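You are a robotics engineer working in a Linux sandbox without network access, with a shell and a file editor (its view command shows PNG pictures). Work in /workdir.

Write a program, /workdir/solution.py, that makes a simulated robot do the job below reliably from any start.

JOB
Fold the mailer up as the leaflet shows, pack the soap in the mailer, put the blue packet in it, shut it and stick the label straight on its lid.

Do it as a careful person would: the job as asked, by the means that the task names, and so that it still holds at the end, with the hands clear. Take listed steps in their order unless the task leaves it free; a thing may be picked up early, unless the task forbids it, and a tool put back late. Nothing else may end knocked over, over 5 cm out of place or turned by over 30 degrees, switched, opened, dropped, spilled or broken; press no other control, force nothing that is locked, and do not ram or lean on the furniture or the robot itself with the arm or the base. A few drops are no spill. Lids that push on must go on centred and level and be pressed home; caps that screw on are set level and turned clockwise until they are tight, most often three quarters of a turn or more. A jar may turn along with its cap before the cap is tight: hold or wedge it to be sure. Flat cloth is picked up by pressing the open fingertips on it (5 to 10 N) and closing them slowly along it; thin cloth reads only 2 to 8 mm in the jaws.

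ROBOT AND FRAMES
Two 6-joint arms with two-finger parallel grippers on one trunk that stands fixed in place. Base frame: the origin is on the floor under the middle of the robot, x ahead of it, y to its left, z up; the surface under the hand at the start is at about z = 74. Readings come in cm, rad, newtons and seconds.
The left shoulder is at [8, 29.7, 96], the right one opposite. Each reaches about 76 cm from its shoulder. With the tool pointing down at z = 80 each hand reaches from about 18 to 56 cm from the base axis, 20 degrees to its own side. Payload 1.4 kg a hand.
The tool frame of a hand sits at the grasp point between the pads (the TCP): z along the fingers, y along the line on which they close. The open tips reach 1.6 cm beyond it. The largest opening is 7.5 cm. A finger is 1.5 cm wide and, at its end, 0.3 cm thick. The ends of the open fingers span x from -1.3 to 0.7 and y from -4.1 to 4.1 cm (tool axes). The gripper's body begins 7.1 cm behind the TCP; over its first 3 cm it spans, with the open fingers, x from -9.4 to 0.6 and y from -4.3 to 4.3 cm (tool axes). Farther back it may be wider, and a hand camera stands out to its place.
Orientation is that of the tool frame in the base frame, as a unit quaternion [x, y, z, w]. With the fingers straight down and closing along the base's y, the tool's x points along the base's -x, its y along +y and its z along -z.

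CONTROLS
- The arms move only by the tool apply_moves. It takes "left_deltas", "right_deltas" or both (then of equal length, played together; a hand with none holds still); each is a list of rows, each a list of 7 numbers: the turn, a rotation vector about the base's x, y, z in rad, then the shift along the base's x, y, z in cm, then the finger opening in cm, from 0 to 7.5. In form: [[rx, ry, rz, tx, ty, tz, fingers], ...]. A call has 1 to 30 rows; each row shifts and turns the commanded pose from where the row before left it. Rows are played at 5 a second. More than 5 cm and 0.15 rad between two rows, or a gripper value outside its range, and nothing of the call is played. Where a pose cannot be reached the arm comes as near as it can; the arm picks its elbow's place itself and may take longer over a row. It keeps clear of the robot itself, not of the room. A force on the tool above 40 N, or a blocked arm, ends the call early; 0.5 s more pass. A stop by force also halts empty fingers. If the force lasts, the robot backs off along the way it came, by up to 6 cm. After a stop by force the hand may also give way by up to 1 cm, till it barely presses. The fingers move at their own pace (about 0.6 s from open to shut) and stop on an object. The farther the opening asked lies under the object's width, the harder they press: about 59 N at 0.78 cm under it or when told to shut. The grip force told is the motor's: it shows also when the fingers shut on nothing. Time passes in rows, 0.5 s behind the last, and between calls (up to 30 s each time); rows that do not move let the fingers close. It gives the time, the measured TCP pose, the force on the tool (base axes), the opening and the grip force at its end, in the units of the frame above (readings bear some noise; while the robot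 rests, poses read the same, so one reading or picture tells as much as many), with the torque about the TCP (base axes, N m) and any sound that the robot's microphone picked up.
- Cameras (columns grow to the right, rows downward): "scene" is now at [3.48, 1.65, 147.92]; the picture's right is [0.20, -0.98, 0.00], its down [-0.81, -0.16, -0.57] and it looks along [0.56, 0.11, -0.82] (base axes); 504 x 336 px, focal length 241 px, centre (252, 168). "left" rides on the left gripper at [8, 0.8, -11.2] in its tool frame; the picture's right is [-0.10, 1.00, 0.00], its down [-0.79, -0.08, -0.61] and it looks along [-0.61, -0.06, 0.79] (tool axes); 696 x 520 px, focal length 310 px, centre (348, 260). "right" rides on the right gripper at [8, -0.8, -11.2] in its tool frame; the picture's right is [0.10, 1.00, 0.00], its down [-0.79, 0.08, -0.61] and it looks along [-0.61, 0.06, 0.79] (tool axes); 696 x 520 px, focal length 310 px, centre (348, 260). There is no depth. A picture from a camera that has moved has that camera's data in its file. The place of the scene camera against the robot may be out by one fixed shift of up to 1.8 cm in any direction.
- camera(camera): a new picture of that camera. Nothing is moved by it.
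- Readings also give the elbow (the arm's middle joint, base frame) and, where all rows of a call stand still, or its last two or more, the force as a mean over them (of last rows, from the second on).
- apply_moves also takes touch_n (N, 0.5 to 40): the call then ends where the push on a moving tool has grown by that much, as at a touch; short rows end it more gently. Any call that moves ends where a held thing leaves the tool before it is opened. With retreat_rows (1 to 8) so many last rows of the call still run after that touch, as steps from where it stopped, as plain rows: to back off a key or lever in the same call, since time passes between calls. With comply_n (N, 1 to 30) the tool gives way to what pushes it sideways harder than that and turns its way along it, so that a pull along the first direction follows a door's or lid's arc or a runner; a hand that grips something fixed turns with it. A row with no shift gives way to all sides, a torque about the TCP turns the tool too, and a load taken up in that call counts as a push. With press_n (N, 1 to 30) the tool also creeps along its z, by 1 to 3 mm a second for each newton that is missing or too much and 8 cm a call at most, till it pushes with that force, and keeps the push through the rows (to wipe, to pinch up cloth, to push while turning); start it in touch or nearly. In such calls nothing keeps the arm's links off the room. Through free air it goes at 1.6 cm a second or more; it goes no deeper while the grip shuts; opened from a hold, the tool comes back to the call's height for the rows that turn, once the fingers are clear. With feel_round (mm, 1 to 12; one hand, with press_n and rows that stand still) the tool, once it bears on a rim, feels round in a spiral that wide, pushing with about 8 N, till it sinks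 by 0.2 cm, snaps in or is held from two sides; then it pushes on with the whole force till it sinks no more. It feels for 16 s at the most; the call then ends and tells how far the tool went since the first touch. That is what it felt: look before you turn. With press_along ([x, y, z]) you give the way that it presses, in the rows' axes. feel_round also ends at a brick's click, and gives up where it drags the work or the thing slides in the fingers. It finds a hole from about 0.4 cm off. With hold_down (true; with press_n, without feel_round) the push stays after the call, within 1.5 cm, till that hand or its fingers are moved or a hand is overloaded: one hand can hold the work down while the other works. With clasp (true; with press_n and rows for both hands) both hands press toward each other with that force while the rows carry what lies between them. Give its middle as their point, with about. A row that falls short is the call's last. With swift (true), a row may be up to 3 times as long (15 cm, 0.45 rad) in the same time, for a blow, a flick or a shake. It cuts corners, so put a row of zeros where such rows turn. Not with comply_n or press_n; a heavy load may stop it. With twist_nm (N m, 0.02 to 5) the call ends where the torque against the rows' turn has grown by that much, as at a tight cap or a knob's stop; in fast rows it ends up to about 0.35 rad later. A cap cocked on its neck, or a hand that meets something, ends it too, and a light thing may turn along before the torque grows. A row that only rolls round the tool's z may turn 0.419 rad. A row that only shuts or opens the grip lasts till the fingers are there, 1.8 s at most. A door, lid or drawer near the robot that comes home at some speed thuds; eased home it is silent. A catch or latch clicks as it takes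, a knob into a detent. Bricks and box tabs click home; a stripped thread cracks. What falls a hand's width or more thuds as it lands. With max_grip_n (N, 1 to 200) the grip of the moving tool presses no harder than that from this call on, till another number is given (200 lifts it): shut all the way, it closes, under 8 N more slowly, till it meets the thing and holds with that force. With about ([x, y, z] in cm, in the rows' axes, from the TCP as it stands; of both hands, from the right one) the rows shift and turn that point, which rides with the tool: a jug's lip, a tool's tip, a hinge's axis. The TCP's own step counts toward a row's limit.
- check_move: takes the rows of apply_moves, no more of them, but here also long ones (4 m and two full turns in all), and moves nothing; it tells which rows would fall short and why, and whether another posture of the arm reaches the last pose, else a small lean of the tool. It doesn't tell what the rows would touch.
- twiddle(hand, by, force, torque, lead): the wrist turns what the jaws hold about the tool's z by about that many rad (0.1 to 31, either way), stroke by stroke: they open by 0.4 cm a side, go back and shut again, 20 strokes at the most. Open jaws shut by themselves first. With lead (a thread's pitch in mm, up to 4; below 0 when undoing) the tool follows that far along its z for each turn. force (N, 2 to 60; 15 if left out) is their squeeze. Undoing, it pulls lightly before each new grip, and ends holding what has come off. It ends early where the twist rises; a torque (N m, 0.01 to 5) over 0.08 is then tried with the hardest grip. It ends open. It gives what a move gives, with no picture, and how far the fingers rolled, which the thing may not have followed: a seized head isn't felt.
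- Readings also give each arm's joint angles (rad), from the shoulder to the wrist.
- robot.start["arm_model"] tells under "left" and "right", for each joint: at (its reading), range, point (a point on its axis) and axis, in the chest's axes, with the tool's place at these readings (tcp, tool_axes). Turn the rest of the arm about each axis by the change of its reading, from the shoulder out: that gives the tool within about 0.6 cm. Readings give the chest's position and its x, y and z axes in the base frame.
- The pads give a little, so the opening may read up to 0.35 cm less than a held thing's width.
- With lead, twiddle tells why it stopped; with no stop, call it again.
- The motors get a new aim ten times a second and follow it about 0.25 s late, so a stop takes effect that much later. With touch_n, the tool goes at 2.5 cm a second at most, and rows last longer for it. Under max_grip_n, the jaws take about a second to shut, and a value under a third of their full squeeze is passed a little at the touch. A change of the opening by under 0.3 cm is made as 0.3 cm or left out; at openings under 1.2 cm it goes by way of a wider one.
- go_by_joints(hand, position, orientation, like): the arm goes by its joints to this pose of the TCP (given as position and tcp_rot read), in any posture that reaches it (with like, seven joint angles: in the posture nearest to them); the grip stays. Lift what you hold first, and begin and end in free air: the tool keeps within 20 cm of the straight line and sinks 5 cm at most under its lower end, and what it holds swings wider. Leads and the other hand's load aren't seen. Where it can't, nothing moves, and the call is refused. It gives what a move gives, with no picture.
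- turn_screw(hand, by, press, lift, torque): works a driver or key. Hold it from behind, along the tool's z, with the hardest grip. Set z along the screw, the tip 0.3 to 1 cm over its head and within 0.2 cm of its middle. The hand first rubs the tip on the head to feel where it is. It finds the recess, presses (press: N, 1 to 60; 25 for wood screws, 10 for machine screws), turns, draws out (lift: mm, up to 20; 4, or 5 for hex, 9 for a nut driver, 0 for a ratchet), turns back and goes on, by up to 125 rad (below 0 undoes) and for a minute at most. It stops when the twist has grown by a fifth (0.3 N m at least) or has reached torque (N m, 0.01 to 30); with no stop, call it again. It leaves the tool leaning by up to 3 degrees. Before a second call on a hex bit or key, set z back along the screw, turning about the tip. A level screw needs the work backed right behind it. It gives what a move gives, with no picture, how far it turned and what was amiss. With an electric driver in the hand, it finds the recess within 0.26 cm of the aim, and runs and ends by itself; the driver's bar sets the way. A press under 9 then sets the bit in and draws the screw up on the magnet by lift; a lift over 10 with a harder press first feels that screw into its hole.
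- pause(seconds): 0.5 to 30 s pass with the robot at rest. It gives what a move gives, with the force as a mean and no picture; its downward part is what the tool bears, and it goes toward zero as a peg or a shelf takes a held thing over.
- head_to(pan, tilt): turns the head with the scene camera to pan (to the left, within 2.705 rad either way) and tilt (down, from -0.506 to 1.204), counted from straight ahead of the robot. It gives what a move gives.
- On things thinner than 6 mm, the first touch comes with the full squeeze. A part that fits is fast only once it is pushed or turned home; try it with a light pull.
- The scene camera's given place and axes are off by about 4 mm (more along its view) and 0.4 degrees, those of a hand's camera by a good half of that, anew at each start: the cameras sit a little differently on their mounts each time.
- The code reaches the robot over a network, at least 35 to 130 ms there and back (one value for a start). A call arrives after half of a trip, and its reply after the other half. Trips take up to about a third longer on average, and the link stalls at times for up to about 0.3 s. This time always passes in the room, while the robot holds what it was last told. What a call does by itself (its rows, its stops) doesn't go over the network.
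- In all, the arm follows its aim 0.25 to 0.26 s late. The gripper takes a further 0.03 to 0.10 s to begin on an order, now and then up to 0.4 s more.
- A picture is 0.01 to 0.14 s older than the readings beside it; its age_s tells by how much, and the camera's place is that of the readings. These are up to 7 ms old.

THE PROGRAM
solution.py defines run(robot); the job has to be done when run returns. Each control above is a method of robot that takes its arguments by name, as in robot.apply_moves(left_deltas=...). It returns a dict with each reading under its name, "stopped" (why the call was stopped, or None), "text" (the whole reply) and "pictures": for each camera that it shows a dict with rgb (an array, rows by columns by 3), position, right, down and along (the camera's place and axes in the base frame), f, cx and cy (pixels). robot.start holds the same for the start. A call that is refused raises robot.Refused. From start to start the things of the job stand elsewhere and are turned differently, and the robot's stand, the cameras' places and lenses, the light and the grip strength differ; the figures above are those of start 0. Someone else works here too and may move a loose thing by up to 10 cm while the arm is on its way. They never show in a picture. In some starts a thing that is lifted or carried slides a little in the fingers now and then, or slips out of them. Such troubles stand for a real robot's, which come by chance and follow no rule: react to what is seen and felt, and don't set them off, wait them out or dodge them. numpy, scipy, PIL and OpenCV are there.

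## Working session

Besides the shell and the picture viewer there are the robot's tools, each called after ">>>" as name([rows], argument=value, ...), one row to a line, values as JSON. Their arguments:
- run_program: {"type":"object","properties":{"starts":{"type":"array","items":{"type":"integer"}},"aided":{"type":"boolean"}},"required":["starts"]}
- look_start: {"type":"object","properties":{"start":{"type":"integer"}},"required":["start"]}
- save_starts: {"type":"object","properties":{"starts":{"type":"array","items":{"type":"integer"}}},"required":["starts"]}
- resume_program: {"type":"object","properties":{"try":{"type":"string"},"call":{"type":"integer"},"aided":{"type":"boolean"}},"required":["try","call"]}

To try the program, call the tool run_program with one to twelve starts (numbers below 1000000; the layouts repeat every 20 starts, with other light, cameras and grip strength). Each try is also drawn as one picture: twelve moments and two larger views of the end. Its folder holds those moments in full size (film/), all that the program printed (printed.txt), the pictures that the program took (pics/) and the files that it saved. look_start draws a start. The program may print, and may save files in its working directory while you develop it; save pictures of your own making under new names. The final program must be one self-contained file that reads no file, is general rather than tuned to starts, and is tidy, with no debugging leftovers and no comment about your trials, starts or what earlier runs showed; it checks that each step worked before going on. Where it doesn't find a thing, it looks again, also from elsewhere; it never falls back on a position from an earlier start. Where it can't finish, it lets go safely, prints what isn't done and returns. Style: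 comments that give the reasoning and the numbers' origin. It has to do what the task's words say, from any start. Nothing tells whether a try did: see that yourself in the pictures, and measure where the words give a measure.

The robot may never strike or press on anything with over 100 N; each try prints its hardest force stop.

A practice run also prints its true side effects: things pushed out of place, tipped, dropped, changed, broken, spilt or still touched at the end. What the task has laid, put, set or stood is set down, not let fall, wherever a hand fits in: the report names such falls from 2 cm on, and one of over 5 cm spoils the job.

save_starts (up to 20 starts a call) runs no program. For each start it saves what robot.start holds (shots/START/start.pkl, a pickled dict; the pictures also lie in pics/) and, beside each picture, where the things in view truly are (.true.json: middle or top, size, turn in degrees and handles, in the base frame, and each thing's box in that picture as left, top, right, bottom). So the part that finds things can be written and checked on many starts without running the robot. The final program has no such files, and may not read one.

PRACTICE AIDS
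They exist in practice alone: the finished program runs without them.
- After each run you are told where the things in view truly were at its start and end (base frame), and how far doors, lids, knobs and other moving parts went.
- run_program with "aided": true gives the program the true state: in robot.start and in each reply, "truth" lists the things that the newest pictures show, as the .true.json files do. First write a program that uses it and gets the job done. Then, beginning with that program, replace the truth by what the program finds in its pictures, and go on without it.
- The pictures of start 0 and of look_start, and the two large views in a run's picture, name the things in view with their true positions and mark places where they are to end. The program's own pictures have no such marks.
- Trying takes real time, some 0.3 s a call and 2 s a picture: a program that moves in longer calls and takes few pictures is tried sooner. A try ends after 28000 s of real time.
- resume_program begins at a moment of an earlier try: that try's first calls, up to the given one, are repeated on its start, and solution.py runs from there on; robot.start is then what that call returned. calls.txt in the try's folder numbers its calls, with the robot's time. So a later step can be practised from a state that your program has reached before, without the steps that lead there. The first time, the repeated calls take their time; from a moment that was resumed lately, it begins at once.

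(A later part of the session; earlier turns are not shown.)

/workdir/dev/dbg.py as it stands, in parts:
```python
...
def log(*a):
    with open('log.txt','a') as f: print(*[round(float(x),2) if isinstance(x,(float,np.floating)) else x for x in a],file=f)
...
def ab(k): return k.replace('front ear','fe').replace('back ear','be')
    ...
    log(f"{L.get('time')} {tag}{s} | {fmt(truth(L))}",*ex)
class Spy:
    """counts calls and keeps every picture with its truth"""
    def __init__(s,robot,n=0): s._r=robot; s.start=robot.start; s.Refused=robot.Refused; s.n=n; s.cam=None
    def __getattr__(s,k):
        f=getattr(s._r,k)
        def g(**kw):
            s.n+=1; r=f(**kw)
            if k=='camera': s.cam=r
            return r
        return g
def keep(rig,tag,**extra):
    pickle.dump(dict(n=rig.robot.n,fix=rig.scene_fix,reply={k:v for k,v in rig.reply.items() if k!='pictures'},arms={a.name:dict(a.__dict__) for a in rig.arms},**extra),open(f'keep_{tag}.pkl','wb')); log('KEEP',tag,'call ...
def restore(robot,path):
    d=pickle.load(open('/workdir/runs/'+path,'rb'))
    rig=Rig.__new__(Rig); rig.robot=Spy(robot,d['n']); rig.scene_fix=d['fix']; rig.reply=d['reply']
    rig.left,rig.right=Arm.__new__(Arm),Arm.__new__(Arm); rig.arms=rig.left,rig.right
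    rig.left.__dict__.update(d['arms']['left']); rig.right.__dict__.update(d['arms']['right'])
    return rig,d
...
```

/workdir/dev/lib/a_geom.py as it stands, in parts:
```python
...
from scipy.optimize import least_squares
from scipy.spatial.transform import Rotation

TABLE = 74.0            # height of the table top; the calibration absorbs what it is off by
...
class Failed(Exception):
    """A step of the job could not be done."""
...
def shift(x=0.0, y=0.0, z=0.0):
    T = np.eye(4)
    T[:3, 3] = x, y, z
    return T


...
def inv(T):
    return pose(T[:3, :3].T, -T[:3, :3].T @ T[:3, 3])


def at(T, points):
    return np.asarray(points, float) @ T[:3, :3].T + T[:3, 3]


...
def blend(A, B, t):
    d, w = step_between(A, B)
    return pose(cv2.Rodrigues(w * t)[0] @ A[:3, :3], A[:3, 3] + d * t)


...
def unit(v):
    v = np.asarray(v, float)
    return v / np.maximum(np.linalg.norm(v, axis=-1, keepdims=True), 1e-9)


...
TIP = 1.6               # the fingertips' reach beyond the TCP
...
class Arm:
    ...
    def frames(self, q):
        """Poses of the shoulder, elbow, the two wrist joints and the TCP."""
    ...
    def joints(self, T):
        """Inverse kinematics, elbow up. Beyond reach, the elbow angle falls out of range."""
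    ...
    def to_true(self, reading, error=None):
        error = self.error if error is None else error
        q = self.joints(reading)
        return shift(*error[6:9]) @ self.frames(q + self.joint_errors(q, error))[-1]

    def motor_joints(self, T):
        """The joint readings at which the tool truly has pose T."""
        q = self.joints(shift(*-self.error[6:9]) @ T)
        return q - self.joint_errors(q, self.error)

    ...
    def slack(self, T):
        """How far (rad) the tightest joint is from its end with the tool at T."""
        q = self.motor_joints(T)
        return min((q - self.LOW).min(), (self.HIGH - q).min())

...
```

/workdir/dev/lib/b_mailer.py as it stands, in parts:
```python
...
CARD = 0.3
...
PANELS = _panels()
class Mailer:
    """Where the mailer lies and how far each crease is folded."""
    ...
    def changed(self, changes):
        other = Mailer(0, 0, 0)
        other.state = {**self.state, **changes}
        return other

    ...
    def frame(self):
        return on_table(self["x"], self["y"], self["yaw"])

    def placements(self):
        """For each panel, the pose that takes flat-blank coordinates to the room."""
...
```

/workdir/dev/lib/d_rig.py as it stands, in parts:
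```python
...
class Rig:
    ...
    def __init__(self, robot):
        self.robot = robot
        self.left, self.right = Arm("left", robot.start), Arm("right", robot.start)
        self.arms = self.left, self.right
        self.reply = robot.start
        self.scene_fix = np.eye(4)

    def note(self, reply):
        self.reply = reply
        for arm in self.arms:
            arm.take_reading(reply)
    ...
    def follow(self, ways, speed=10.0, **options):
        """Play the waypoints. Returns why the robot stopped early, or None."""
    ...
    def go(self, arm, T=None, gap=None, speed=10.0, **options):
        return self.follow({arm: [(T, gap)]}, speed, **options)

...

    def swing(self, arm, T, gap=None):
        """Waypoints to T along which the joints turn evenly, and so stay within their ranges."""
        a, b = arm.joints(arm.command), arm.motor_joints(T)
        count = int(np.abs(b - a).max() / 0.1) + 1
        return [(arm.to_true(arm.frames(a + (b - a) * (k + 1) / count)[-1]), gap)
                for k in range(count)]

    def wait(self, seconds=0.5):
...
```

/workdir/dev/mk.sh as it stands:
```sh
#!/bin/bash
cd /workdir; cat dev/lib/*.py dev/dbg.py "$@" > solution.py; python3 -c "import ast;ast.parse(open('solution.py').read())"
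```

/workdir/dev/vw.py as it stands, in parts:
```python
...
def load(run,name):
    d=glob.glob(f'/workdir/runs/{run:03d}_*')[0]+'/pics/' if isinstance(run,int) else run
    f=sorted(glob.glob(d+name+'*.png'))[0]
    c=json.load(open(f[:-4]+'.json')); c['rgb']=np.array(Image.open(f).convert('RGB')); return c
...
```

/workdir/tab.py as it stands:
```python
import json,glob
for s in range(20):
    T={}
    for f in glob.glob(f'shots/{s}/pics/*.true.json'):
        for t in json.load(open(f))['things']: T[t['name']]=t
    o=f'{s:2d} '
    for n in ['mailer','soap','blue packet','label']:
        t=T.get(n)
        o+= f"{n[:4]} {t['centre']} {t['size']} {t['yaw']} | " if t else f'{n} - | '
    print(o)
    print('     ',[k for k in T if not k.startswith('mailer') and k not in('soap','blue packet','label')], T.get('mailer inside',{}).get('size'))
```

View /workdir/start0/pics/000_scene.png

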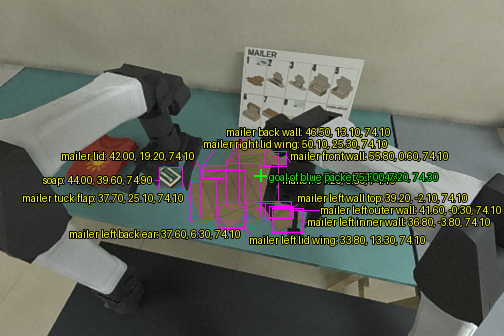

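```bash
cd /workdir; ls v runs runs/025_start3 runs/025_start3/film | head -100; python3 tab.py; cat dev/vv.py dev/sheet.py
```

```text
runs:
002_start1
003_start1
004_start1
005_start3
006_start3
007_start3
008_start3
009_start3
010_start14
010_start16
010_start3
011_start3
012_start3
013_start3
014_start3
015_start3
016_start3
017_start3
018_start3
019_start3
020_start3
021_start3
022_start3
023_start3
024_start3
025_start3

runs/025_start3:
calls.txt
film
film.png
keep_held.pkl
log.txt
pics
printed.txt
solution.py
view_145_a.pkl

runs/025_start3/film:
00_148s.png
01_157s.png
02_177s.png
03_188s.png
04_199s.png
05_223s.png
06_252s.png
07_283s.png
08_299s.png
09_315s.png
10_349s.png
11_350s.png

v:
a.png
b.png
blank.png
leaf.png
scenes0.png
scenes1.png
 0 mail [51.2, 6.8, 74.1] [18.6, 10.3, 0.3] 37.0 | soap [44.0, 39.6, 74.9] [8.5, 5.2, 1.9] 64.0 | blue [59.2, 44.9, 74.8] [6.0, 4.2, 1.7] 0.0 | labe [54.4, -24.5, 81.5] [5.0, 7.5, 0.0] -110.0 | 
      [] [14.2, 7.6]
 1 mail [39.9, 10.6, 74.1] [18.6, 10.3, 0.3] 81.0 | soap [35.4, 48.7, 74.9] [8.5, 5.2, 1.9] 86.0 | blue [31.9, 33.8, 74.8] [6.0, 4.2, 1.7] 36.0 | labe [34.0, -24.0, 81.5] [5.0, 7.5, 0.0] -110.0 | 
      ['label feeder', 'bottle cap'] [14.2, 7.6]
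 2 mail [33.8, 5.0, 74.1] [18.6, 10.3, 0.3] -72.0 | soap [31.0, 49.6, 74.9] [8.5, 5.2, 1.9] 72.0 | blue [49.9, 28.8, 74.8] [6.0, 4.2, 1.7] -59.0 | labe [52.2, -25.3, 81.5] [5.0, 7.5, 0.0] -88.0 | 
      [] [14.2, 7.6]
 3 mail [37.1, 0.1, 74.1] [18.6, 10.3, 0.3] -84.0 | soap [57.1, 25.3, 74.9] [8.5, 5.2, 1.9] -99.0 | blue [35.8, 36.7, 74.8] [6.0, 4.2, 1.7] -66.0 | labe [54.3, -26.1, 81.5] [5.0, 7.5, 0.0] -86.0 | 
      [] [14.2, 7.6]
 4 mail [41.8, 13.7, 74.1] [18.6, 10.3, 0.3] -76.0 | soap [52.6, 47.2, 74.9] [8.5, 5.2, 1.9] 104.0 | blue [52.7, 35.8, 74.8] [6.0, 4.2, 1.7] -166.0 | labe [41.8, -21.0, 81.5] [5.0, 7.5, 0.0] -69.0 | 
      ['label feeder'] [14.2, 7.6]
 5 mail [51.5, 0.7, 74.1] [18.6, 10.3, 0.3] 112.0 | soap [45.6, 39.4, 74.9] [8.5, 5.2, 1.9] -132.0 | blue [36.3, 23.8, 74.8] [6.0, 4.2, 1.7] -73.0 | labe [49.3, -33.8, 81.5] [5.0, 7.5, 0.0] -103.0 | 
      [] [14.2, 7.6]
 6 mail [41.2, -10.7, 74.1] [18.6, 10.3, 0.3] 129.0 | soap [40.1, 23.2, 74.9] [8.5, 5.2, 1.9] -146.0 | blue [48.3, 36.2, 74.8] [6.0, 4.2, 1.7] -116.0 | labe [56.8, -36.5, 81.5] [5.0, 7.5, 0.0] -128.0 | 
      [] [14.2, 7.6]
 7 mail [39.9, -0.3, 74.2] [18.6, 10.3, 0.3] -70.0 | soap [32.6, 39.2, 74.9] [8.5, 5.2, 1.9] -1.0 | blue [68.9, 31.7, 74.8] [6.0, 4.2, 1.7] -19.0 | labe [52.2, -21.8, 81.5] [5.0, 7.5, 0.0] -82.0 | 
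      ['bottle cap'] [14.2, 7.6]
 8 mail [33.2, -1.6, 74.1] [18.6, 10.3, 0.3] 135.0 | soap [35.6, 38.7, 74.9] [8.5, 5.2, 1.9] -123.0 | blue [47.4, 26.3, 74.8] [6.0, 4.2, 1.7] -37.0 | labe [39.8, -30.1, 81.5] [5.0, 7.5, 0.0] -97.0 | 
      [] [14.2, 7.6]
 9 mail [33.5, -1.5, 74.1] [18.6, 10.3, 0.3] -135.0 | soap [43.5, 25.7, 74.9] [8.5, 5.2, 1.9] -119.0 | blue [27.2, 27.4, 74.8] [6.0, 4.2, 1.7] -166.0 | labe [45.2, -34.3, 81.5] [5.0, 7.5, 0.0] -74.0 | 
      [] [14.2, 7.6]
10 mail [27.3, -8.6, 74.1] [18.6, 10.3, 0.3] -91.0 | soap [46.9, 10.6, 74.9] [8.5, 5.2, 1.9] 84.0 | blue [37.5, 18.0, 74.8] [6.0, 4.2, 1.7] -68.0 | labe [44.8, -46.1, 81.5] [5.0, 7.5, 0.0] -84.0 | 
      ['folded red t-shirt'] [14.2, 7.6]
11 mail [41.8, -10.1, 74.1] [18.6, 10.3, 0.3] -33.0 | soap [51.7, 29.8, 74.9] [8.5, 5.2, 1.9] 121.0 | blue [29.4, 7.4, 74.8] [6.0, 4.2, 1.7] 67.0 | labe [36.6, -40.2, 81.5] [5.0, 7.5, 0.0] -60.0 | 
      ['label feeder'] [14.2, 7.6]
12 mail [48.4, -17.4, 74.1] [18.6, 10.3, 0.3] -16.0 | soap [32.8, 33.6, 74.9] [8.5, 5.2, 1.9] -144.0 | blue [30.4, 2.0, 74.8] [6.0, 4.2, 1.7] -117.0 | labe [53.7, -37.1, 81.5] [5.0, 7.5, 0.0] -79.0 | 
      [] [14.2, 7.6]
13 mail [37.9, 12.6, 74.1] [18.6, 10.3, 0.3] -71.0 | soap [28.6, 44.7, 74.9] [8.5, 5.2, 1.9] -161.0 | blue [45.7, 39.8, 74.8] [6.0, 4.2, 1.7] -179.0 | labe [32.6, -28.8, 81.5] [5.0, 7.5, 0.0] -79.0 | 
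      [] [14.2, 7.6]
14 mail [38.5, 2.7, 74.1] [18.6, 10.3, 0.3] -78.0 | soap [32.8, 30.0, 74.9] [8.5, 5.2, 1.9] 158.0 | blue [51.0, 23.3, 74.8] [6.0, 4.2, 1.7] 52.0 | labe [46.1, -30.4, 81.5] [5.0, 7.5, 0.0] -126.0 | 
      [] [14.2, 7.6]
15 mail [32.3, -1.2, 74.1] [18.6, 10.3, 0.3] -81.0 | soap [47.5, 18.2, 74.9] [8.5, 5.2, 1.9] -152.0 | blue [36.8, 23.0, 74.8] [6.0, 4.2, 1.7] 12.0 | labe [42.2, -24.4, 81.5] [5.0, 7.5, 0.0] -114.0 | 
      [] [14.2, 7.6]
16 mail [40.5, -1.2, 74.1] [18.6, 10.3, 0.3] 103.0 | soap [33.6, 25.2, 74.9] [8.5, 5.2, 1.9] 144.0 | blue [44.2, 38.6, 74.8] [6.0, 4.2, 1.7] 23.0 | labe [31.6, -42.2, 81.5] [5.0, 7.5, 0.0] -96.0 | 
      [] [14.2, 7.6]
17 mail [29.0, 12.3, 74.1] [18.6, 10.3, 0.3] -71.0 | soap [48.9, 42.1, 74.9] [8.5, 5.2, 1.9] -27.0 | blue [38.9, 35.6, 74.8] [6.0, 4.2, 1.7] -82.0 | labe [36.7, -18.0, 81.5] [5.0, 7.5, 0.0] -58.0 | 
      ['label feeder'] [14.2, 7.6]
18 mail [35.2, -0.6, 74.1] [18.6, 10.3, 0.3] -115.0 | soap [28.8, 42.2, 74.9] [8.5, 5.2, 1.9] 43.0 | blue [44.0, 27.0, 74.8] [6.0, 4.2, 1.7] 45.0 | labe [40.4, -26.1, 81.5] [5.0, 7.5, 0.0] -108.0 | 
      ['label feeder', 'bottle cap'] [14.2, 7.6]
19 mail [37.3, -0.4, 74.1] [18.6, 10.3, 0.3] -142.0 | soap [53.5, 24.1, 74.9] [8.5, 5.2, 1.9] 136.0 | blue [31.6, 21.1, 74.8] [6.0, 4.2, 1.7] 125.0 | labe [33.5, -31.4, 81.5] [5.0, 7.5, 0.0] -70.0 | 
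      ['label feeder'] [14.2, 7.6]
import sys;sys.path.insert(0,'/workdir')
from solution import *
import glob
from PIL import Image
def lv(run,n,start=''):
    f=sorted(glob.glob(f'/workdir/runs/{run:03d}_*{start}/view_{n:03d}*' if isinstance(n,int) else f'/workdir/runs/{run:03d}_*{start}/view_*{n}.pkl'))[0]
    return lf(f)
def lf(f):
    d=pickle.load(open(f,'rb')); v=View(d,d['camera']); v.truth=truth(dict(truth=d['truth'] or [])); v.things={t['name']:t for t in d['truth'] or []}; v.file=f; return v
def sv(im,n='a'): Image.fromarray(np.clip(im,0,255).astype(np.uint8)).save(f'/workdir/v/{n}.png')
import sys,glob,os
from PIL import Image,ImageDraw
# usage: sheet.py run out cols scale [names...]   (hand pictures are turned upright)
run=glob.glob(f'/workdir/runs/{int(sys.argv[1]):03d}_*')[0]; out=sys.argv[2]; cols=int(sys.argv[3]); sc=float(sys.argv[4])
fs=[]
for n in sys.argv[5:]: fs+=sorted(glob.glob(f'{run}/pics/{n}*.png'))
if not sys.argv[5:]: fs=[f for f in sorted(glob.glob(f'{run}/pics/*.png')) if '/000_' not in f]
ims=[Image.open(f) for f in fs]
w=int(max(i.width for i in ims)*sc);h=int(max(i.height for i in ims)*sc)
W=Image.new('RGB',(w*cols,h*((len(fs)+cols-1)//cols)))
for i,(f,im) in enumerate(zip(fs,ims)):
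    if 'scene' not in f: im=im.rotate(180)
    k=min(w/im.width,h/im.height); im=im.resize((int(im.width*k),int(im.height*k)),Image.LANCZOS)
    ImageDraw.Draw(im).text((3,3),os.path.basename(f),fill=(255,255,0)); W.paste(im,(w*(i%cols),h*(i//cols)))
W.save('/workdir/v/'+out+'.png'); print([os.path.basename(f) for f in fs])
```

View /workdir/runs/025_start3/film.png

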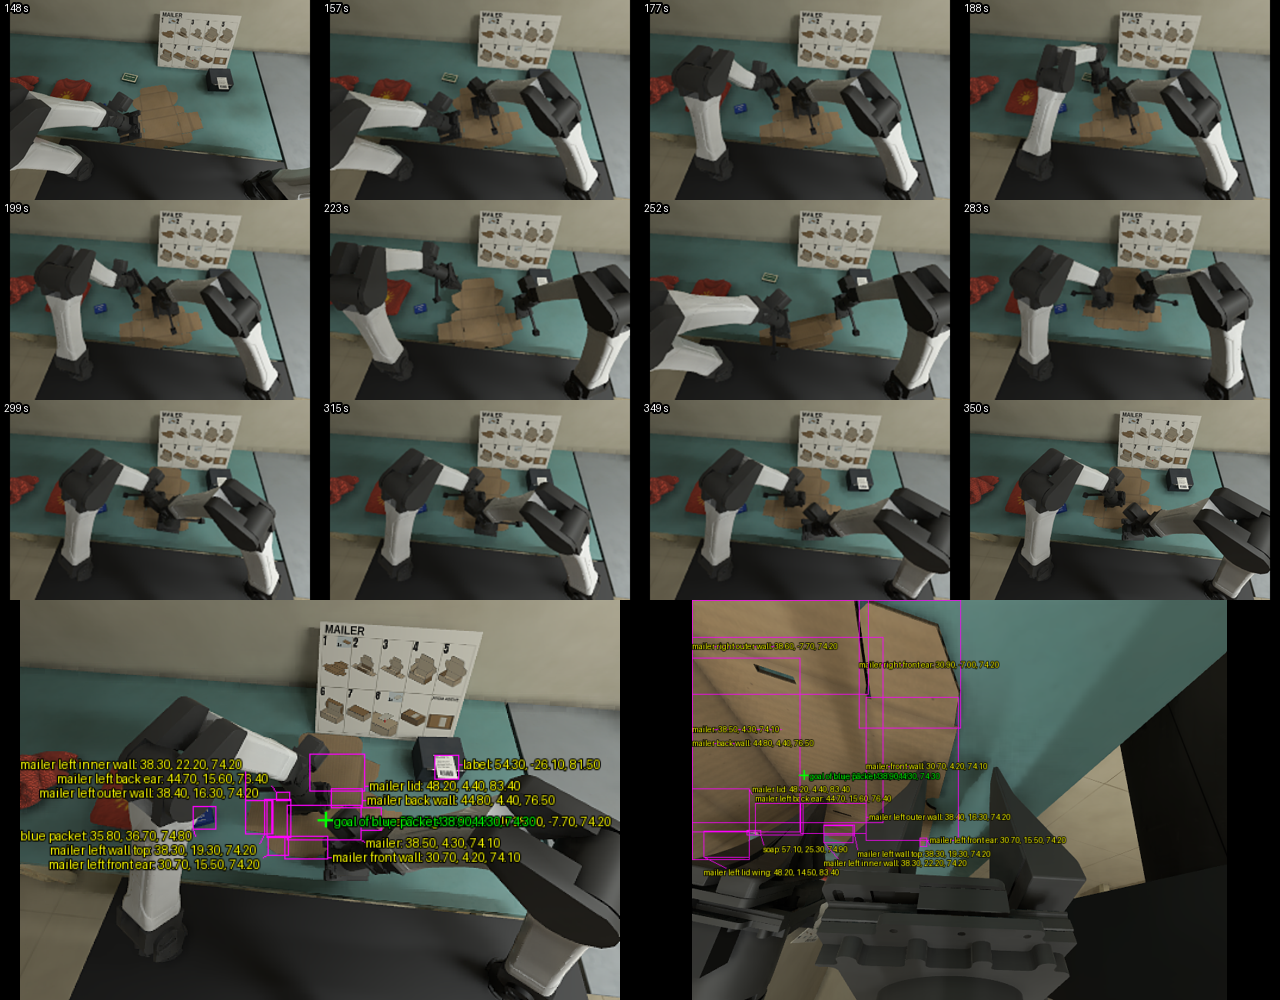

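View /workdir/v/leaf.png

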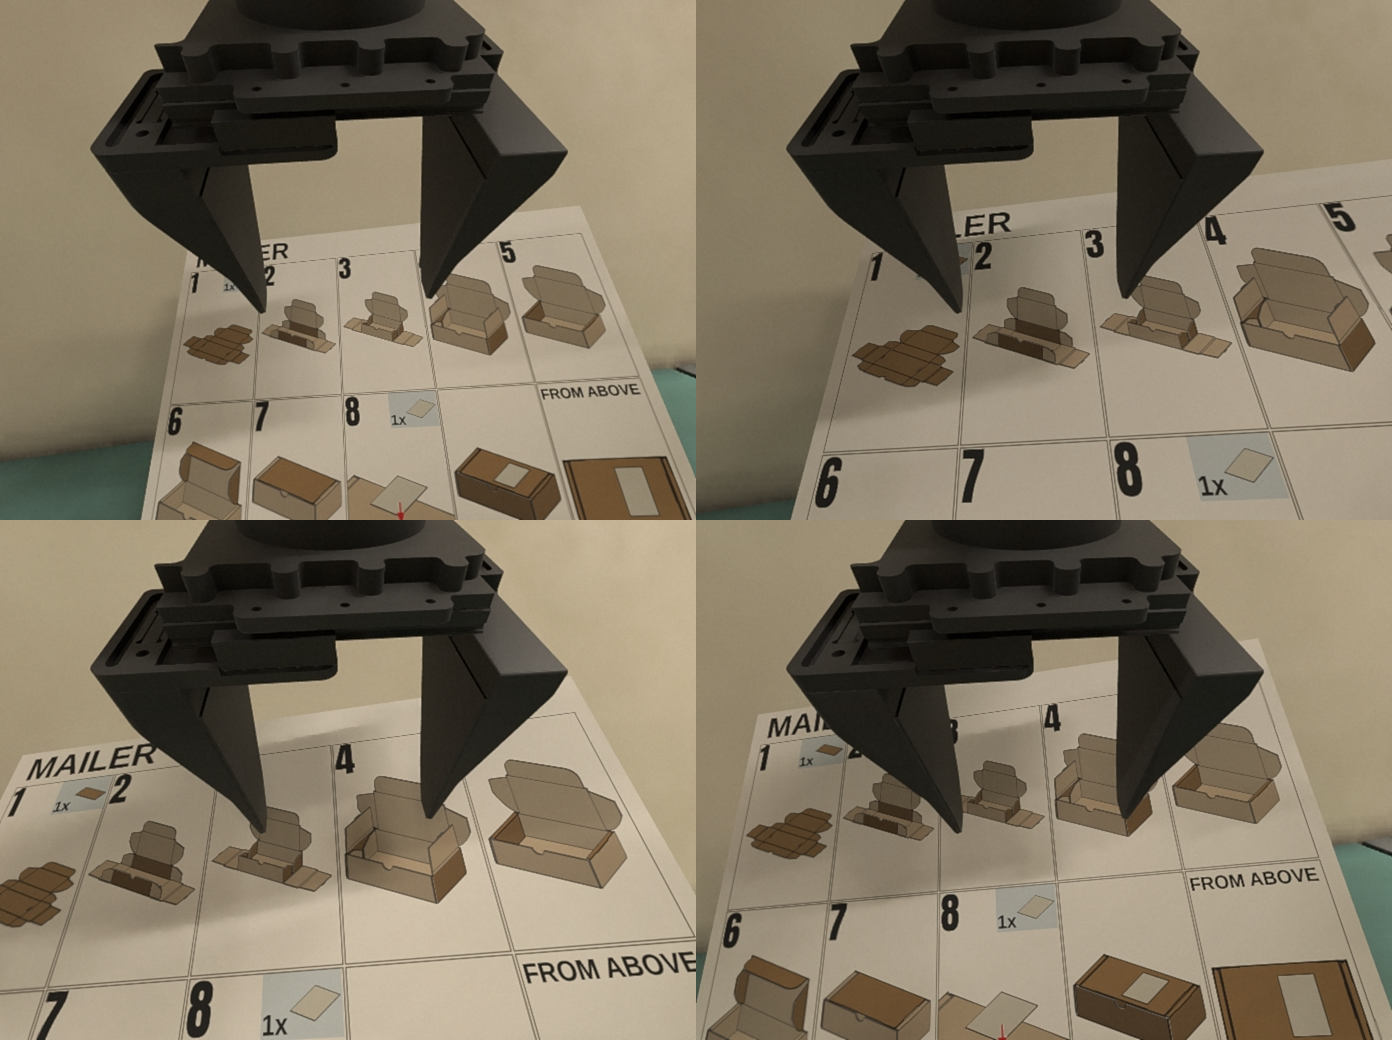

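```bash
cd /workdir; cat runs/025_start3/log.txt | cut -c1-220; echo; cat runs/024_start3/log.txt | cut -c1-220
```

```text
276.6 drag l:e[-0.95,0.08,-0.4] 2.2 F[-4,1,7] g0.0 r:e[-0.76,-0.19,-0.24] 1.3 F[-2,-1,7] g0.0 | x=36.9 y=4.8 yaw=-87.2 back=63 be+=-1 be-=-1 fe+=1
277.6 up | x=36.9 y=4.8 yaw=-87.2 back=63 be+=-1 be-=-1 fe+=1
283.4 drag l:e[-1.27,0.41,-0.37] 2.9 F[-3,1,4] g0.0 r:e[-0.43,0.16,-0.23] 1.3 F[-2,1,5] g0.0 | x=38.3 y=4.4 yaw=-89.2 be+=-1 be-=-1 fe+=1
284.5 up | x=38.4 y=4.4 yaw=-89.4 be+=-1 be-=-1 fe+=1
290.1 press l:e[-0.09,0.19,-0.73] 0.8 F[-4,3,29] g0.0 | x=38.4 y=4.4 yaw=-89.4 back=64 be-=-1 fe+=1
   pic 145 a x=38.4 y=4.4 yaw=-89.4 back=64 be-=-1 fe+=1
KEEP held call 146
298.9 touch 0.28 r:e[0.0,0.0,0.0] 0.0 F[0,0,2] g4.0 | x=38.4 y=4.4 yaw=-89.5 back=64 be-=-1 fe+=1 lid=-1 stopped in row 9 (right hand): the force on the tool changed by as muc
300.6 push [  6.66 -10.77   0.29   8.2  -10.85   0.25] r:e[-1.91,-1.16,-0.15] 2.2 F[-1,0,1] g4.0 | x=38.4 y=4.4 yaw=-89.5 back=64 be-=-1 fe+=1 lid=-1
301.4 [  6.66 -10.77   0.29   8.2  -10.85   0.25] r:e[-1.91,-1.16,-0.64] 2.2 F[0,-1,0] g4.0 | x=38.4 y=4.4 yaw=-89.5 back=64 be-=-1 fe+=1 lid=-1
302.3 [  6.66 -10.77   0.29   8.2  -10.85   0.25] r:e[-1.91,-1.16,-0.94] 2.2 F[0,-1,0] g4.0 | x=38.4 y=4.4 yaw=-89.5 back=64 be-=-1 fe+=1 lid=-1
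304.1 [  6.82 -10.72   0.74   8.33 -10.67   0.4 ] r:e[-1.87,-1.3,-0.78] 1.7 F[0,0,0] g4.0 | x=38.4 y=4.4 yaw=-89.5 back=64 be-=-1 fe+=1 lid=-1
306.0 [  6.91 -10.67   1.27   8.31 -10.4    0.68] r:e[-1.81,-1.38,-0.74] 1.8 F[0,1,0] g4.0 | x=38.4 y=4.4 yaw=-89.5 back=64 be-=-1 fe+=1 lid=-1
313.1 touch 0.26 r:e[0.0,0.0,0.0] 0.0 F[1,0,2] g4.0 | x=38.4 y=4.4 yaw=-89.6 back=64 be-=-1 fe+=1 lid=-1 stopped in row 3 (right hand): the force on the tool changed by as muc
314.3 push [  6.25 -12.11   0.34   7.79 -12.21   0.34] r:e[-3.89,-0.77,-0.06] 1.8 F[0,-1,2] g4.0 | x=38.4 y=4.4 yaw=-89.6 back=64 be-=-1 fe+=1 lid=-1
315.2 [  6.24 -12.11   0.33   7.78 -12.21   0.34] r:e[-3.89,-0.76,-0.52] 1.8 F[-1,-1,0] g4.0 | x=38.4 y=4.4 yaw=-89.6 back=64 be-=-1 fe+=1 lid=-1
316.0 [  6.24 -12.1    0.34   7.78 -12.2    0.34] r:e[-3.88,-0.76,-0.82] 1.8 F[-2,-1,0] g4.0 | x=38.4 y=4.4 yaw=-89.6 back=64 be-=-1 fe+=1 lid=-1
318.0 [  6.33 -12.08   0.61   7.85 -12.03   0.31] r:e[-3.87,-0.85,-0.86] 1.7 F[0,1,-1] g4.0 | x=38.4 y=4.4 yaw=-89.6 back=64 be-=-1 fe+=1 lid=-1
319.8 [  6.37 -12.16   1.14   7.79 -11.9    0.58] r:e[-3.96,-0.89,-0.86] 1.8 F[0,0,0] g4.0 | x=38.4 y=4.3 yaw=-89.6 back=64 be-=-1 fe+=1 lid=-1
326.8 touch 0.27 r:e[0.0,0.0,0.0] 0.0 F[-1,0,1] g4.0 | x=38.4 y=4.3 yaw=-89.6 back=64 be-=-1 fe+=1 lid=-1 stopped in row 2 (right hand): the force on the tool changed by as muc
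328.3 push [  6.06 -12.95   0.33   7.61 -13.06   0.35] r:e[-4.69,-0.62,-0.21] 2.7 F[0,0,0] g4.0 | x=38.4 y=4.3 yaw=-89.6 back=64 be-=-1 fe+=1 lid=-1
329.2 [  6.05 -12.95   0.33   7.6  -13.06   0.35] r:e[-4.69,-0.61,-0.52] 2.7 F[-1,-1,0] g4.0 | x=38.4 y=4.3 yaw=-89.6 back=64 be-=-1 fe+=1 lid=-1
330.0 [  6.06 -12.95   0.33   7.6  -13.06   0.35] r:e[-4.69,-0.6,-0.82] 2.7 F[0,-2,0] g4.0 | x=38.4 y=4.3 yaw=-89.7 back=64 be-=-1 fe+=1 lid=-1
331.9 [  6.11 -12.85   0.57   7.63 -12.81   0.28] r:e[-4.6,-0.64,-0.9] 2.6 F[1,2,-1] g4.0 | x=38.4 y=4.3 yaw=-89.7 back=64 be-=-1 fe+=1 lid=-1
333.8 [  6.19 -12.9    1.04   7.62 -12.64   0.5 ] r:e[-4.66,-0.71,-0.95] 2.8 F[0,1,0] g4.0 | x=38.4 y=4.3 yaw=-89.7 back=64 be-=-1 fe+=1 lid=-1
340.7 touch 0.27 r:e[0.0,0.0,0.0] 0.0 F[-1,0,0] g4.0 | x=38.4 y=4.3 yaw=-89.6 back=64 be-=-1 fe+=1 lid=-1 stopped in row 3 (right hand): the force on the tool changed by as muc
343.0 push [  6.18 -14.62   0.26   7.72 -14.76   0.3 ] r:e[-7.04,-0.82,-0.32] 6.7 F[-3,-1,1] g3.98 | x=38.4 y=4.3 yaw=-89.5 back=64 be-=-1 fe+=1 lid=-1
343.8 [  6.16 -14.63   0.26   7.7  -14.77   0.3 ] r:e[-7.04,-0.82,-0.59] 6.7 F[-4,-1,1] g3.98 | x=38.5 y=4.3 yaw=-89.4 back=64 be-=-1 fe+=1 lid=-1
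344.7 [  6.16 -14.63   0.26   7.7  -14.77   0.3 ] r:e[-7.04,-0.82,-0.89] 6.7 F[-3,-2,1] g3.98 | x=38.5 y=4.3 yaw=-89.4 back=64 be-=-1 fe+=1 lid=-1
346.5 [  6.17 -14.72   0.53   7.69 -14.73   0.24] r:e[-7.12,-0.86,-0.98] 7.1 F[-3,1,2] g3.99 | x=38.5 y=4.3 yaw=-89.4 back=64 be-=-1 fe+=1 lid=-1
348.4 [  6.01 -13.7    1.01   7.45 -13.47   0.48] r:e[-6.15,-0.66,-1.0] 4.6 F[0,1,-1] g4.0 | x=38.5 y=4.3 yaw=-89.4 back=64 be-=-1 fe+=1 lid=-1
349.4 [  5.95 -13.67   1.56   7.38 -13.39   1.02] r:e[-6.1,-0.59,-1.06] 4.5 F[1,1,-1] g4.0 | x=38.5 y=4.3 yaw=-89.4 back=64 be-=-1 fe+=1 lid=-1

157.2 press r:e[-0.05,-0.03,-0.49] 0.6 F[-2,-4,29] g7.01 | x=29.3 y=3.9 yaw=-72.8
166.7 touch 0.04 l:e[0.0,0.0,0.0] 0.0 F[1,0,2] g5.02 | x=29.3 y=3.9 yaw=-72.7 stopped in row 8 (left hand): the force on the tool changed by as much
169.4 push [ 7.57 22.97  0.08  7.69 21.43  0.08] l:e[-0.29,1.08,-0.17] 2.7 F[1,4,2] g5.05 | x=29.3 y=3.9 yaw=-72.7
170.3 [ 7.57 22.99  0.1   7.69 21.45  0.13] l:e[-0.26,1.08,-0.45] 2.8 F[0,3,-1] g5.05 | x=29.3 y=3.9 yaw=-72.7
171.2 [ 7.59 23.02  0.11  7.71 21.47  0.19] l:e[-0.24,1.08,-0.42] 3.4 F[1,3,0] g5.05 | x=29.4 y=3.9 yaw=-72.7 back=2 lid=1
173.4 [ 7.67 22.96  0.29  7.58 21.43  0.04] l:e[-0.3,1.12,-0.73] 3.6 F[0,3,0] g5.05 | x=29.4 y=3.9 yaw=-72.7 back=1 lid=1
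175.4 [ 7.96 22.85  0.56  7.58 21.43  0.06] l:e[-0.36,1.07,-0.68] 3.7 F[0,4,-1] g5.05 | x=29.4 y=3.9 yaw=-72.7 back=1 lid=1
177.5 [ 8.12 22.81  0.43  7.59 21.4   0.02] l:e[-0.39,1.16,-1.07] 4.6 F[-2,4,0] g5.05 | x=29.4 y=3.9 yaw=-72.7 back=1 lid=1
178.7 [ 8.   22.61  0.98  7.38 21.26  0.54] l:e[-0.04,1.22,-1.12] 4.8 F[1,2,-2] g5.02 | x=29.6 y=4.1 yaw=-74.6
188.2 touch 0.02 l:e[0.0,0.0,0.0] 0.0 F[0,0,2] g5.02 | x=29.6 y=4.1 yaw=-74.5 stopped in row 8 (left hand): the force on the tool changed by as much
191.0 push [ 7.49 22.86  0.02  7.62 21.31  0.03] l:e[-0.46,1.42,-0.16] 3.4 F[-1,5,0] g5.06 | x=29.6 y=4.1 yaw=-74.5
191.9 [ 7.49 22.87  0.13  7.63 21.33  0.16] l:e[-0.44,1.41,-0.38] 3.6 F[0,5,-2] g5.06 | x=29.6 y=4.1 yaw=-74.6 back=1
192.7 [ 7.52 22.87  0.1   7.65 21.33  0.19] l:e[-0.44,1.41,-0.42] 4.2 F[-1,4,0] g5.05 | x=29.6 y=4.1 yaw=-74.6 back=2 lid=1
195.0 [ 7.61 22.82  0.12  7.53 21.29 -0.08] l:e[-0.48,1.44,-0.71] 4.4 F[-2,4,-1] g5.06 | x=29.6 y=4.1 yaw=-74.6 back=2 lid=2 tuck=1
197.1 [ 7.94 22.76  0.42  7.57 21.33 -0.03] l:e[-0.39,1.0,-0.52] 3.4 F[1,4,-2] g5.04 | x=29.6 y=4.1 yaw=-74.7 back=1 lid=1 tuck=1
199.1 [ 8.08 22.72  0.27  7.56 21.3  -0.09] l:e[-0.4,1.07,-0.98] 4.0 F[-2,4,0] g5.05 | x=29.6 y=4.1 yaw=-74.7 back=2 lid=1 tuck=1
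200.4 [ 7.7  22.74 -0.32  7.13 21.33 -0.62] l:e[-0.33,1.36,-1.1] 5.0 F[-2,6,0] g5.05 | x=29.7 y=4.1 yaw=-75.0 back=3 lid=2 tuck=1
202.0 w10 l:e[-0.29,0.66,-0.72] 2.8 F[-4,2,-1] g5.05 | x=29.7 y=4.1 yaw=-75.0 back=8 lid=5 tuck=1
     [ 7.   22.61 -1.04  6.81 21.07 -1.01]
203.3 w20 l:e[-0.17,0.68,-0.77] 2.4 F[1,3,-3] g5.04 | x=29.7 y=4.1 yaw=-75.0 back=14 lid=10 tuck=1
     [ 6.96 22.6  -1.07  6.77 21.07 -0.9 ]
204.7 w35 l:e[-0.11,0.69,-0.63] 2.6 F[2,3,-2] g5.04 | x=29.7 y=4.1 yaw=-75.0 back=29 lid=11 tuck=1
     [ 6.97 22.48 -1.24  6.77 20.98 -0.88]
206.2 w50 l:e[0.02,0.77,-0.65] 2.2 F[1,2,-1] g5.04 | x=29.7 y=4.1 yaw=-75.0 back=44 lid=11 tuck=1
     [ 6.99 22.4  -1.36  6.79 20.95 -0.85]
210.4 rel l:e[-0.03,0.13,-0.14] 0.2 F[1,0,0] g0.0 | x=29.7 y=4.1 yaw=-75.0 back=17 lid=1 tuck=1
216.9 press r:e[-0.0,0.12,-0.33] 0.6 F[0,-2,15] g0.0 | x=29.7 y=4.1 yaw=-75.0 back=17 lid=1 tuck=1
219.3 in l:e[-0.15,-0.04,-0.01] 0.3 F[1,1,-1] g0.0 | x=29.7 y=4.1 yaw=-75.0 back=17 lid=1 tuck=1
221.0 w30 l:e[0.21,0.16,-0.15] 1.1 F[1,0,0] g0.0 | x=29.7 y=4.0 yaw=-75.0 back=25 fe+=1 inner+=2 lid=3 rim+=2 side+=2 tilt=6 tuck=1 z=1.2
222.8 w60 l:e[0.5,0.21,-0.11] 2.0 F[3,2,0] g0.0 | x=28.7 y=3.7 yaw=-72.0 back=44 fe+=2 inner+=2 lid=9 rim+=2 side+=4 tilt=8 tuck=1 z=1.9
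224.7 w90 l:e[0.4,0.23,-0.15] 1.5 F[2,2,0] g0.0 | x=28.6 y=3.8 yaw=-72.0 back=76 be+=-5 fe+=4 lid=10 side+=5 tilt=5 tuck=1 z=0.8
226.1 w110 l:e[0.51,0.12,-0.02] 1.6 F[1,0,1] g0.0 | x=28.0 y=3.7 yaw=-69.7 back=94 be+=-1 fe+=1 lid=10 tuck=1
227.4 w125 l:e[0.45,0.06,0.04] 1.1 F[0,1,1] g0.0 | x=28.0 y=3.7 yaw=-69.8 back=111 be+=-1 fe+=1 lid=9 tuck=1
228.4 w135 l:e[0.15,-0.08,0.11] 0.9 F[1,0,1] g0.0 | x=28.0 y=3.7 yaw=-69.8 back=123 be+=-1 fe+=1 lid=9 tuck=1
229.3 w140 l:e[0.16,-0.13,0.19] 1.0 F[2,0,0] g0.0 | x=28.0 y=3.7 yaw=-69.8 be+=-1 fe+=1 lid=8 tuck=1
230.1 w144 l:e[0.08,-0.09,0.19] 1.0 F[1,0,1] g0.0 | x=28.0 y=3.7 yaw=-69.8 be+=-1 fe+=1 lid=8 tuck=1
231.2 w148 l:e[0.03,-0.16,0.26] 0.8 F[1,3,3] g0.0 | x=28.0 y=3.7 yaw=-69.8 be+=-2 fe+=1 lid=10 tuck=-6
   pic 126 a x=28.0 y=3.7 yaw=-69.8 be+=-4 fe+=1 lid=9 tuck=-6
257.4 rel l:e[-0.04,-0.07,-0.17] 0.2 F[1,0,-1] g0.0 | x=28.0 y=3.7 yaw=-69.7 back=80 be+=-1 be-=-1 fe+=1 lid=1 tuck=-1
   pic 128 a x=28.0 y=3.7 yaw=-69.7 back=80 be+=-1 be-=-1 fe+=1 lid=1 tuck=-1
KEEP back call 129
```

```bash
cd /workdir
git mv 2>/dev/null; mv dev/lib/d_rig.py dev/lib/e_rig.py
cat > dev/lib/d_room.py <<'EOF'
# --------------------------------------------------------------------------- keeping clear

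HEEL, TOE = -0.85, 0.7      # a fingertip's corners along the tool's x; the toe is on the camera's side


def _hand_balls():
    """Balls (x, y, z, radius, finger) that fill the shut hand, in the tool's frame."""
    balls = []
    for h in (0.2, 0.7, 1.3, 2.0, 2.8, 3.7, 4.7, 5.9, 7.2):        # height over the fingertips
        r = (0.27 + 0.28 * h) / 2
        back = np.interp(h, [0, 1, 3, 5, 8.7], [HEEL, -1.2, -3.0, -5.5, -9.4])
        for x in np.linspace(back + r, TOE - r, int((TOE - back) / (r + 0.35)) + 1):
            balls += [(x, side * r, TIP - h, r, side) for side in (1, -1)]
    balls += [(x, y, -8.6, 1.7, 0) for x in np.linspace(-8, -0.8, 4) for y in np.linspace(-2.9, 2.9, 4)]
    balls += [(-4.4, 0, z, 3.5, 0) for z in (-11.5, -14, -16.6)]                      # motor
    balls += [(x, 0, -13, 1.1, 0) for x in (0, 2, 4, 6)] + [(8.6, 0, -12.2, 2.3, 0)]    # camera
    return np.array(balls)


HAND_BALLS = _hand_balls()


def arm_balls(arm, T, gap):
    """Balls (x, y, z, radius) that fill the hand and the forearm with the tool at T."""
    hand = HAND_BALLS[:, :3] + np.outer(HAND_BALLS[:, 4], [0, gap / 2, 0])
    _, elbow, wrist, knuckle, _ = (F[:3, 3] for F in arm.frames(arm.joints(T)))
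    links = np.vstack([(knuckle + wrist) / 2, np.linspace(wrist, elbow, 7)])
    return np.c_[np.vstack([at(T, hand), links]), np.r_[HAND_BALLS[:, 3], np.full(len(links), 4.3)]]


def _panel_sides():
    """For each panel, the lines (normal, offset) round its convex hull."""
    sides = {}
    for name, (_, _, outline) in PANELS.items():
        hull = cv2.convexHull(outline.astype(np.float32))[:, 0]
        normals = unit((np.roll(hull, -1, 0) - hull)[:, ::-1] * [1, -1])
        sides[name] = normals, (normals * hull).sum(1)
    return sides


PANEL_SIDES = _panel_sides()


def panel_gaps(mailer, balls):
    """name -> each ball's distance from that panel."""
    gaps = {}
    for name, T in mailer.placements().items():
        p = at(inv(T), balls[..., :3])
        normals, offsets = PANEL_SIDES[name]
        beside = np.maximum((p[..., :2] @ normals.T - offsets).max(-1), 0)
        gaps[name] = np.hypot(beside, np.maximum(np.abs(p[..., 2] - CARD / 2) - CARD / 2, 0)) - balls[..., 3]
    return gaps


class Block:
    """A box given by the pose of the middle of its underside, and its size."""

    def __init__(self, frame, size):
        self.frame, self.size = frame, np.array(size, float)

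    def gaps(self, balls):
        p = at(inv(self.frame), balls[..., :3]) - [0, 0, self.size[2] / 2]
        beyond = np.abs(p) - self.size / 2
        return np.linalg.norm(np.maximum(beyond, 0), axis=-1) + np.minimum(beyond.max(-1), 0) - balls[..., 3]


TRUNK = Block(shift(6, 0, 83.3), (20, 80, 6))       # the plate that carries the arms


def ball_gaps(balls, others):
    return (cdist(balls[:, :3], others[:, :3]) - others[:, 3]).min(1) - balls[:, 3]


EOF
sed -i 's/^from scipy.spatial.transform import Rotation/from scipy.spatial.distance import cdist\nfrom scipy.spatial.transform import Rotation/' dev/lib/a_geom.py
python3 - <<'EOF'
import re
p='/workdir/dev/lib/e_rig.py'; s=open(p).read()
s=s.replace('''        self.scene_fix = np.eye(4)

    def note''','''        self.scene_fix = np.eye(4)
        self.mailer = None          # the latest estimate of its state
        self.blocks = {}            # other things to keep clear of

    def note''')
s=s.replace('''    def swing(self, arm, T, gap=None):
        """Waypoints to T along which the joints turn evenly, and so stay within their ranges."""
        a, b = arm.joints(arm.command), arm.motor_joints(T)
        count = int(np.abs(b - a).max() / 0.1) + 1
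        return [(arm.to_true(arm.frames(a + (b - a) * (k + 1) / count)[-1]), gap)
                for k in range(count)]
''','''    def swing(self, arm, T, gap=None, start=None):
        """Waypoints to T along which the joints turn evenly, and so stay within their ranges."""
        a = arm.joints(arm.command) if start is None else arm.motor_joints(start)
        b = arm.motor_joints(T)
        count = int(np.abs((b - a) * [1.2, 1.2, 1, 1, 1, 0.8]).max() / 0.1) + 1
        return [(arm.to_true(arm.frames(a + (b - a) * (k + 1) / count)[-1]), gap)
                for k in range(count)]

    def other(self, arm):
        return self.right if arm is self.left else self.left

    def gaps(self, arm, balls):
        """name -> each ball's distance from that part of the room."""
        other = self.other(arm)
        gaps = {name: block.gaps(balls) for name, block in self.blocks.items()}
        gaps["table"] = balls[:, 2] - balls[:, 3] - TABLE
        gaps["trunk"] = TRUNK.gaps(balls)
        # The robot holds a hand back when it comes within about 2 cm of the other.
        gaps["arm"] = ball_gaps(balls, arm_balls(other, other.here, other.gap)) - 2.0
        if self.mailer is not None:
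            gaps.update(panel_gaps(self.mailer, balls))
        return gaps

    def clearance(self, arm, balls):
        return min(gap.min() for gap in self.gaps(arm, balls).values())

    def route(self, arm, goal, gap):
        """Waypoints of a short way to goal that keeps clear of everything known."""
        start, gaps = arm.aim, {gap, arm.gap_command}

        def balls(T):
            return np.vstack([arm_balls(arm, T, g) for g in gaps])

        ends = [(T[:3, 3], self.clearance(arm, balls(T))) for T in (start, goal)]

        def leg(A, B):
            """The waypoints, and by how much they come too near to something."""
            way = self.swing(arm, B, gap, A)
            last, worst = A, 0.0
            for T, _ in way:
                for P in (blend(last, T, 0.5), T):
                    wanted = min([2.0] + [room - 0.2 + 0.15 * np.linalg.norm(P[:3, 3] - p) for p, room in ends])
                    worst = max(worst, wanted - self.clearance(arm, balls(P)))
                if worst > 1:
                    break
                last = T
            return way, worst

        def stages(T, outward):
            """Poses over, beside and before T that the hand can go to straight."""
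            found = [(T, [], 0.0)]
            for x, y, z in ((0, 0, 6), (0, 7, 3), (-5, 0, 5), (0, 0, 14), (0, 12, 10), (-7, 8, 8), (0, 0, 21),
                            (0, 20, 6), (-4, 14, 18)):
                S = shift(x, y * arm.side, z) @ T
                if arm.slack(S) > 0.02:
                    found.append((S, *(leg(T, S) if outward else leg(S, T))))
            return [stage for stage in found if stage[2] <= 1]

        best = leg(start, goal)
        if best[1] > 0:
            arriving = stages(goal, False)
            pairs = [(a, b) for a in stages(start, True) for b in arriving][1:]
            pairs.sort(key=lambda pair: 30 * (pair[0][2] + pair[1][2]) + np.linalg.norm(
                np.diff([T[:3, 3] for T in (start, pair[0][0], pair[1][0], goal)], axis=0), axis=1).sum())
            for (A, first, miss_a), (B, last, miss_b) in pairs:
                if max(miss_a, miss_b) < best[1]:
                    middle, miss = leg(A, B)
                    if miss < best[1]:
                        best = first + middle + last, max(miss, miss_a, miss_b)
        if best[1] > 1:
            raise Failed(f"no free way for the {arm.name} hand")
        return best[0]

    def travel(self, arm, T, gap=None, speed=22.0):
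        """Go through free air to T."""
        if arm.slack(T) < 0:
            raise Failed(f"a place is out of the {arm.name} hand's reach")
        if self.follow({arm: self.route(arm, T, arm.gap_command if gap is None else gap)}, speed):
            raise Failed(f"the {arm.name} hand was stopped on its way")
        if np.linalg.norm(arm.command[:3, 3] - arm.reading[:3, 3]) > 0.4:
            # Pressing, and rows that fall short, shift the robot's own count of the command.
            arm.command = arm.reading.copy()
            self.go(arm, T)
''')
open(p,'w').write(s)
p='/workdir/dev/dbg.py'; s=open(p).read()
s=s.replace("rig.reply=d['reply']\n","rig.reply=d['reply']; rig.mailer=Mailer(0,0,0).changed(d['ms']) if d.get('ms') else None; rig.blocks={k:Block(*v) for k,v in d.get('blocks',{}).items()}\n")
s=s.replace("fix=rig.scene_fix,","fix=rig.scene_fix,ms=rig.mailer and rig.mailer.state,blocks={k:(b.frame,b.size) for k,b in rig.blocks.items()},")
s=s.replace('''            s.n+=1; r=f(**kw)
''','''            if k=='apply_moves' and CHECK:
                s.n+=1; t=s._r.check_move(**{a:b for a,b in kw.items() if 'deltas' in a})['text']
                if t[:40] not in SEEN or 'short' in t: log('   CHECK',t[:300].replace('\\n',' ')); SEEN.add(t[:40])
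            s.n+=1; r=f(**kw)
''').replace("class Spy:","CHECK=False; SEEN=set()\nclass Spy:")
s+='''def near(rig,arm,T,gap,n=3,skip=()):
    g=rig.gaps(arm,arm_balls(arm,T,gap)); B=np.vstack([HAND_BALLS,np.full((8,5),-30)])
    return f'slack {arm.slack(T):.2f} '+' '.join(f"{ab(k)}:{g[k].min():.1f}@{B[g[k].argmin(),0]:.0f},{TIP-B[g[k].argmin(),2]:.0f}" for k in sorted(g,key=lambda k:g[k].min()) [:n+len(skip)] if k not in skip)
'''
open(p,'w').write(s)
EOF
dev/mk.sh dev/x.py; cat runs/021_start3/calls.txt | tail -3 | cut -c1-200; python3 - <<'EOF'
import json,glob
for s in range(20):
    d={}
    for f in glob.glob(f'/workdir/shots/{s}/pics/*.true.json'):
        j=json.load(open(f)); j=j if isinstance(j,list) else j.get('things',j)
        for t in j: d[t['name']]=t
    print(s,[(k,v.get('centre'),v.get('size'),v.get('yaw')) for k,v in d.items() if not k.startswith(('mailer','soap','blue','goal')) and k!='label'])
EOF
```

```text
74 148.3 s camera
75 148.4 s camera
76 149.6 s pause
0 []
1 [('label feeder', [38.3, -25.5, 77.7], [12.0, 11.8, 7.5], -110.0), ('bottle cap', [33.7, -65.5, 75.1], [2.9, 2.9, 2.2], 90.0)]
2 []
3 []
4 [('label feeder', [46.1, -19.4, 77.7], [12.0, 11.8, 7.5], -69.0)]
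5 []
6 []
7 [('bottle cap', [43.7, -70.5, 75.1], [2.9, 2.9, 2.2], 90.0)]
8 []
9 []
10 [('folded red t-shirt', [42.2, 50.9, 75.0], [18.9, 22.9, 2.1], -91.0)]
11 [('label feeder', [40.6, -37.9, 77.7], [12.0, 11.8, 7.5], -60.0)]
12 []
13 []
14 []
15 []
16 []
17 [('label feeder', [40.6, -15.6, 77.7], [12.0, 11.8, 7.5], -58.0)]
18 [('label feeder', [44.7, -27.5, 77.7], [12.0, 11.8, 7.5], -108.0), ('bottle cap', [33.7, -70.5, 75.1], [2.9, 2.9, 2.2], 90.0)]
19 [('label feeder', [37.8, -29.9, 77.7], [12.0, 11.8, 7.5], -70.0)]
```

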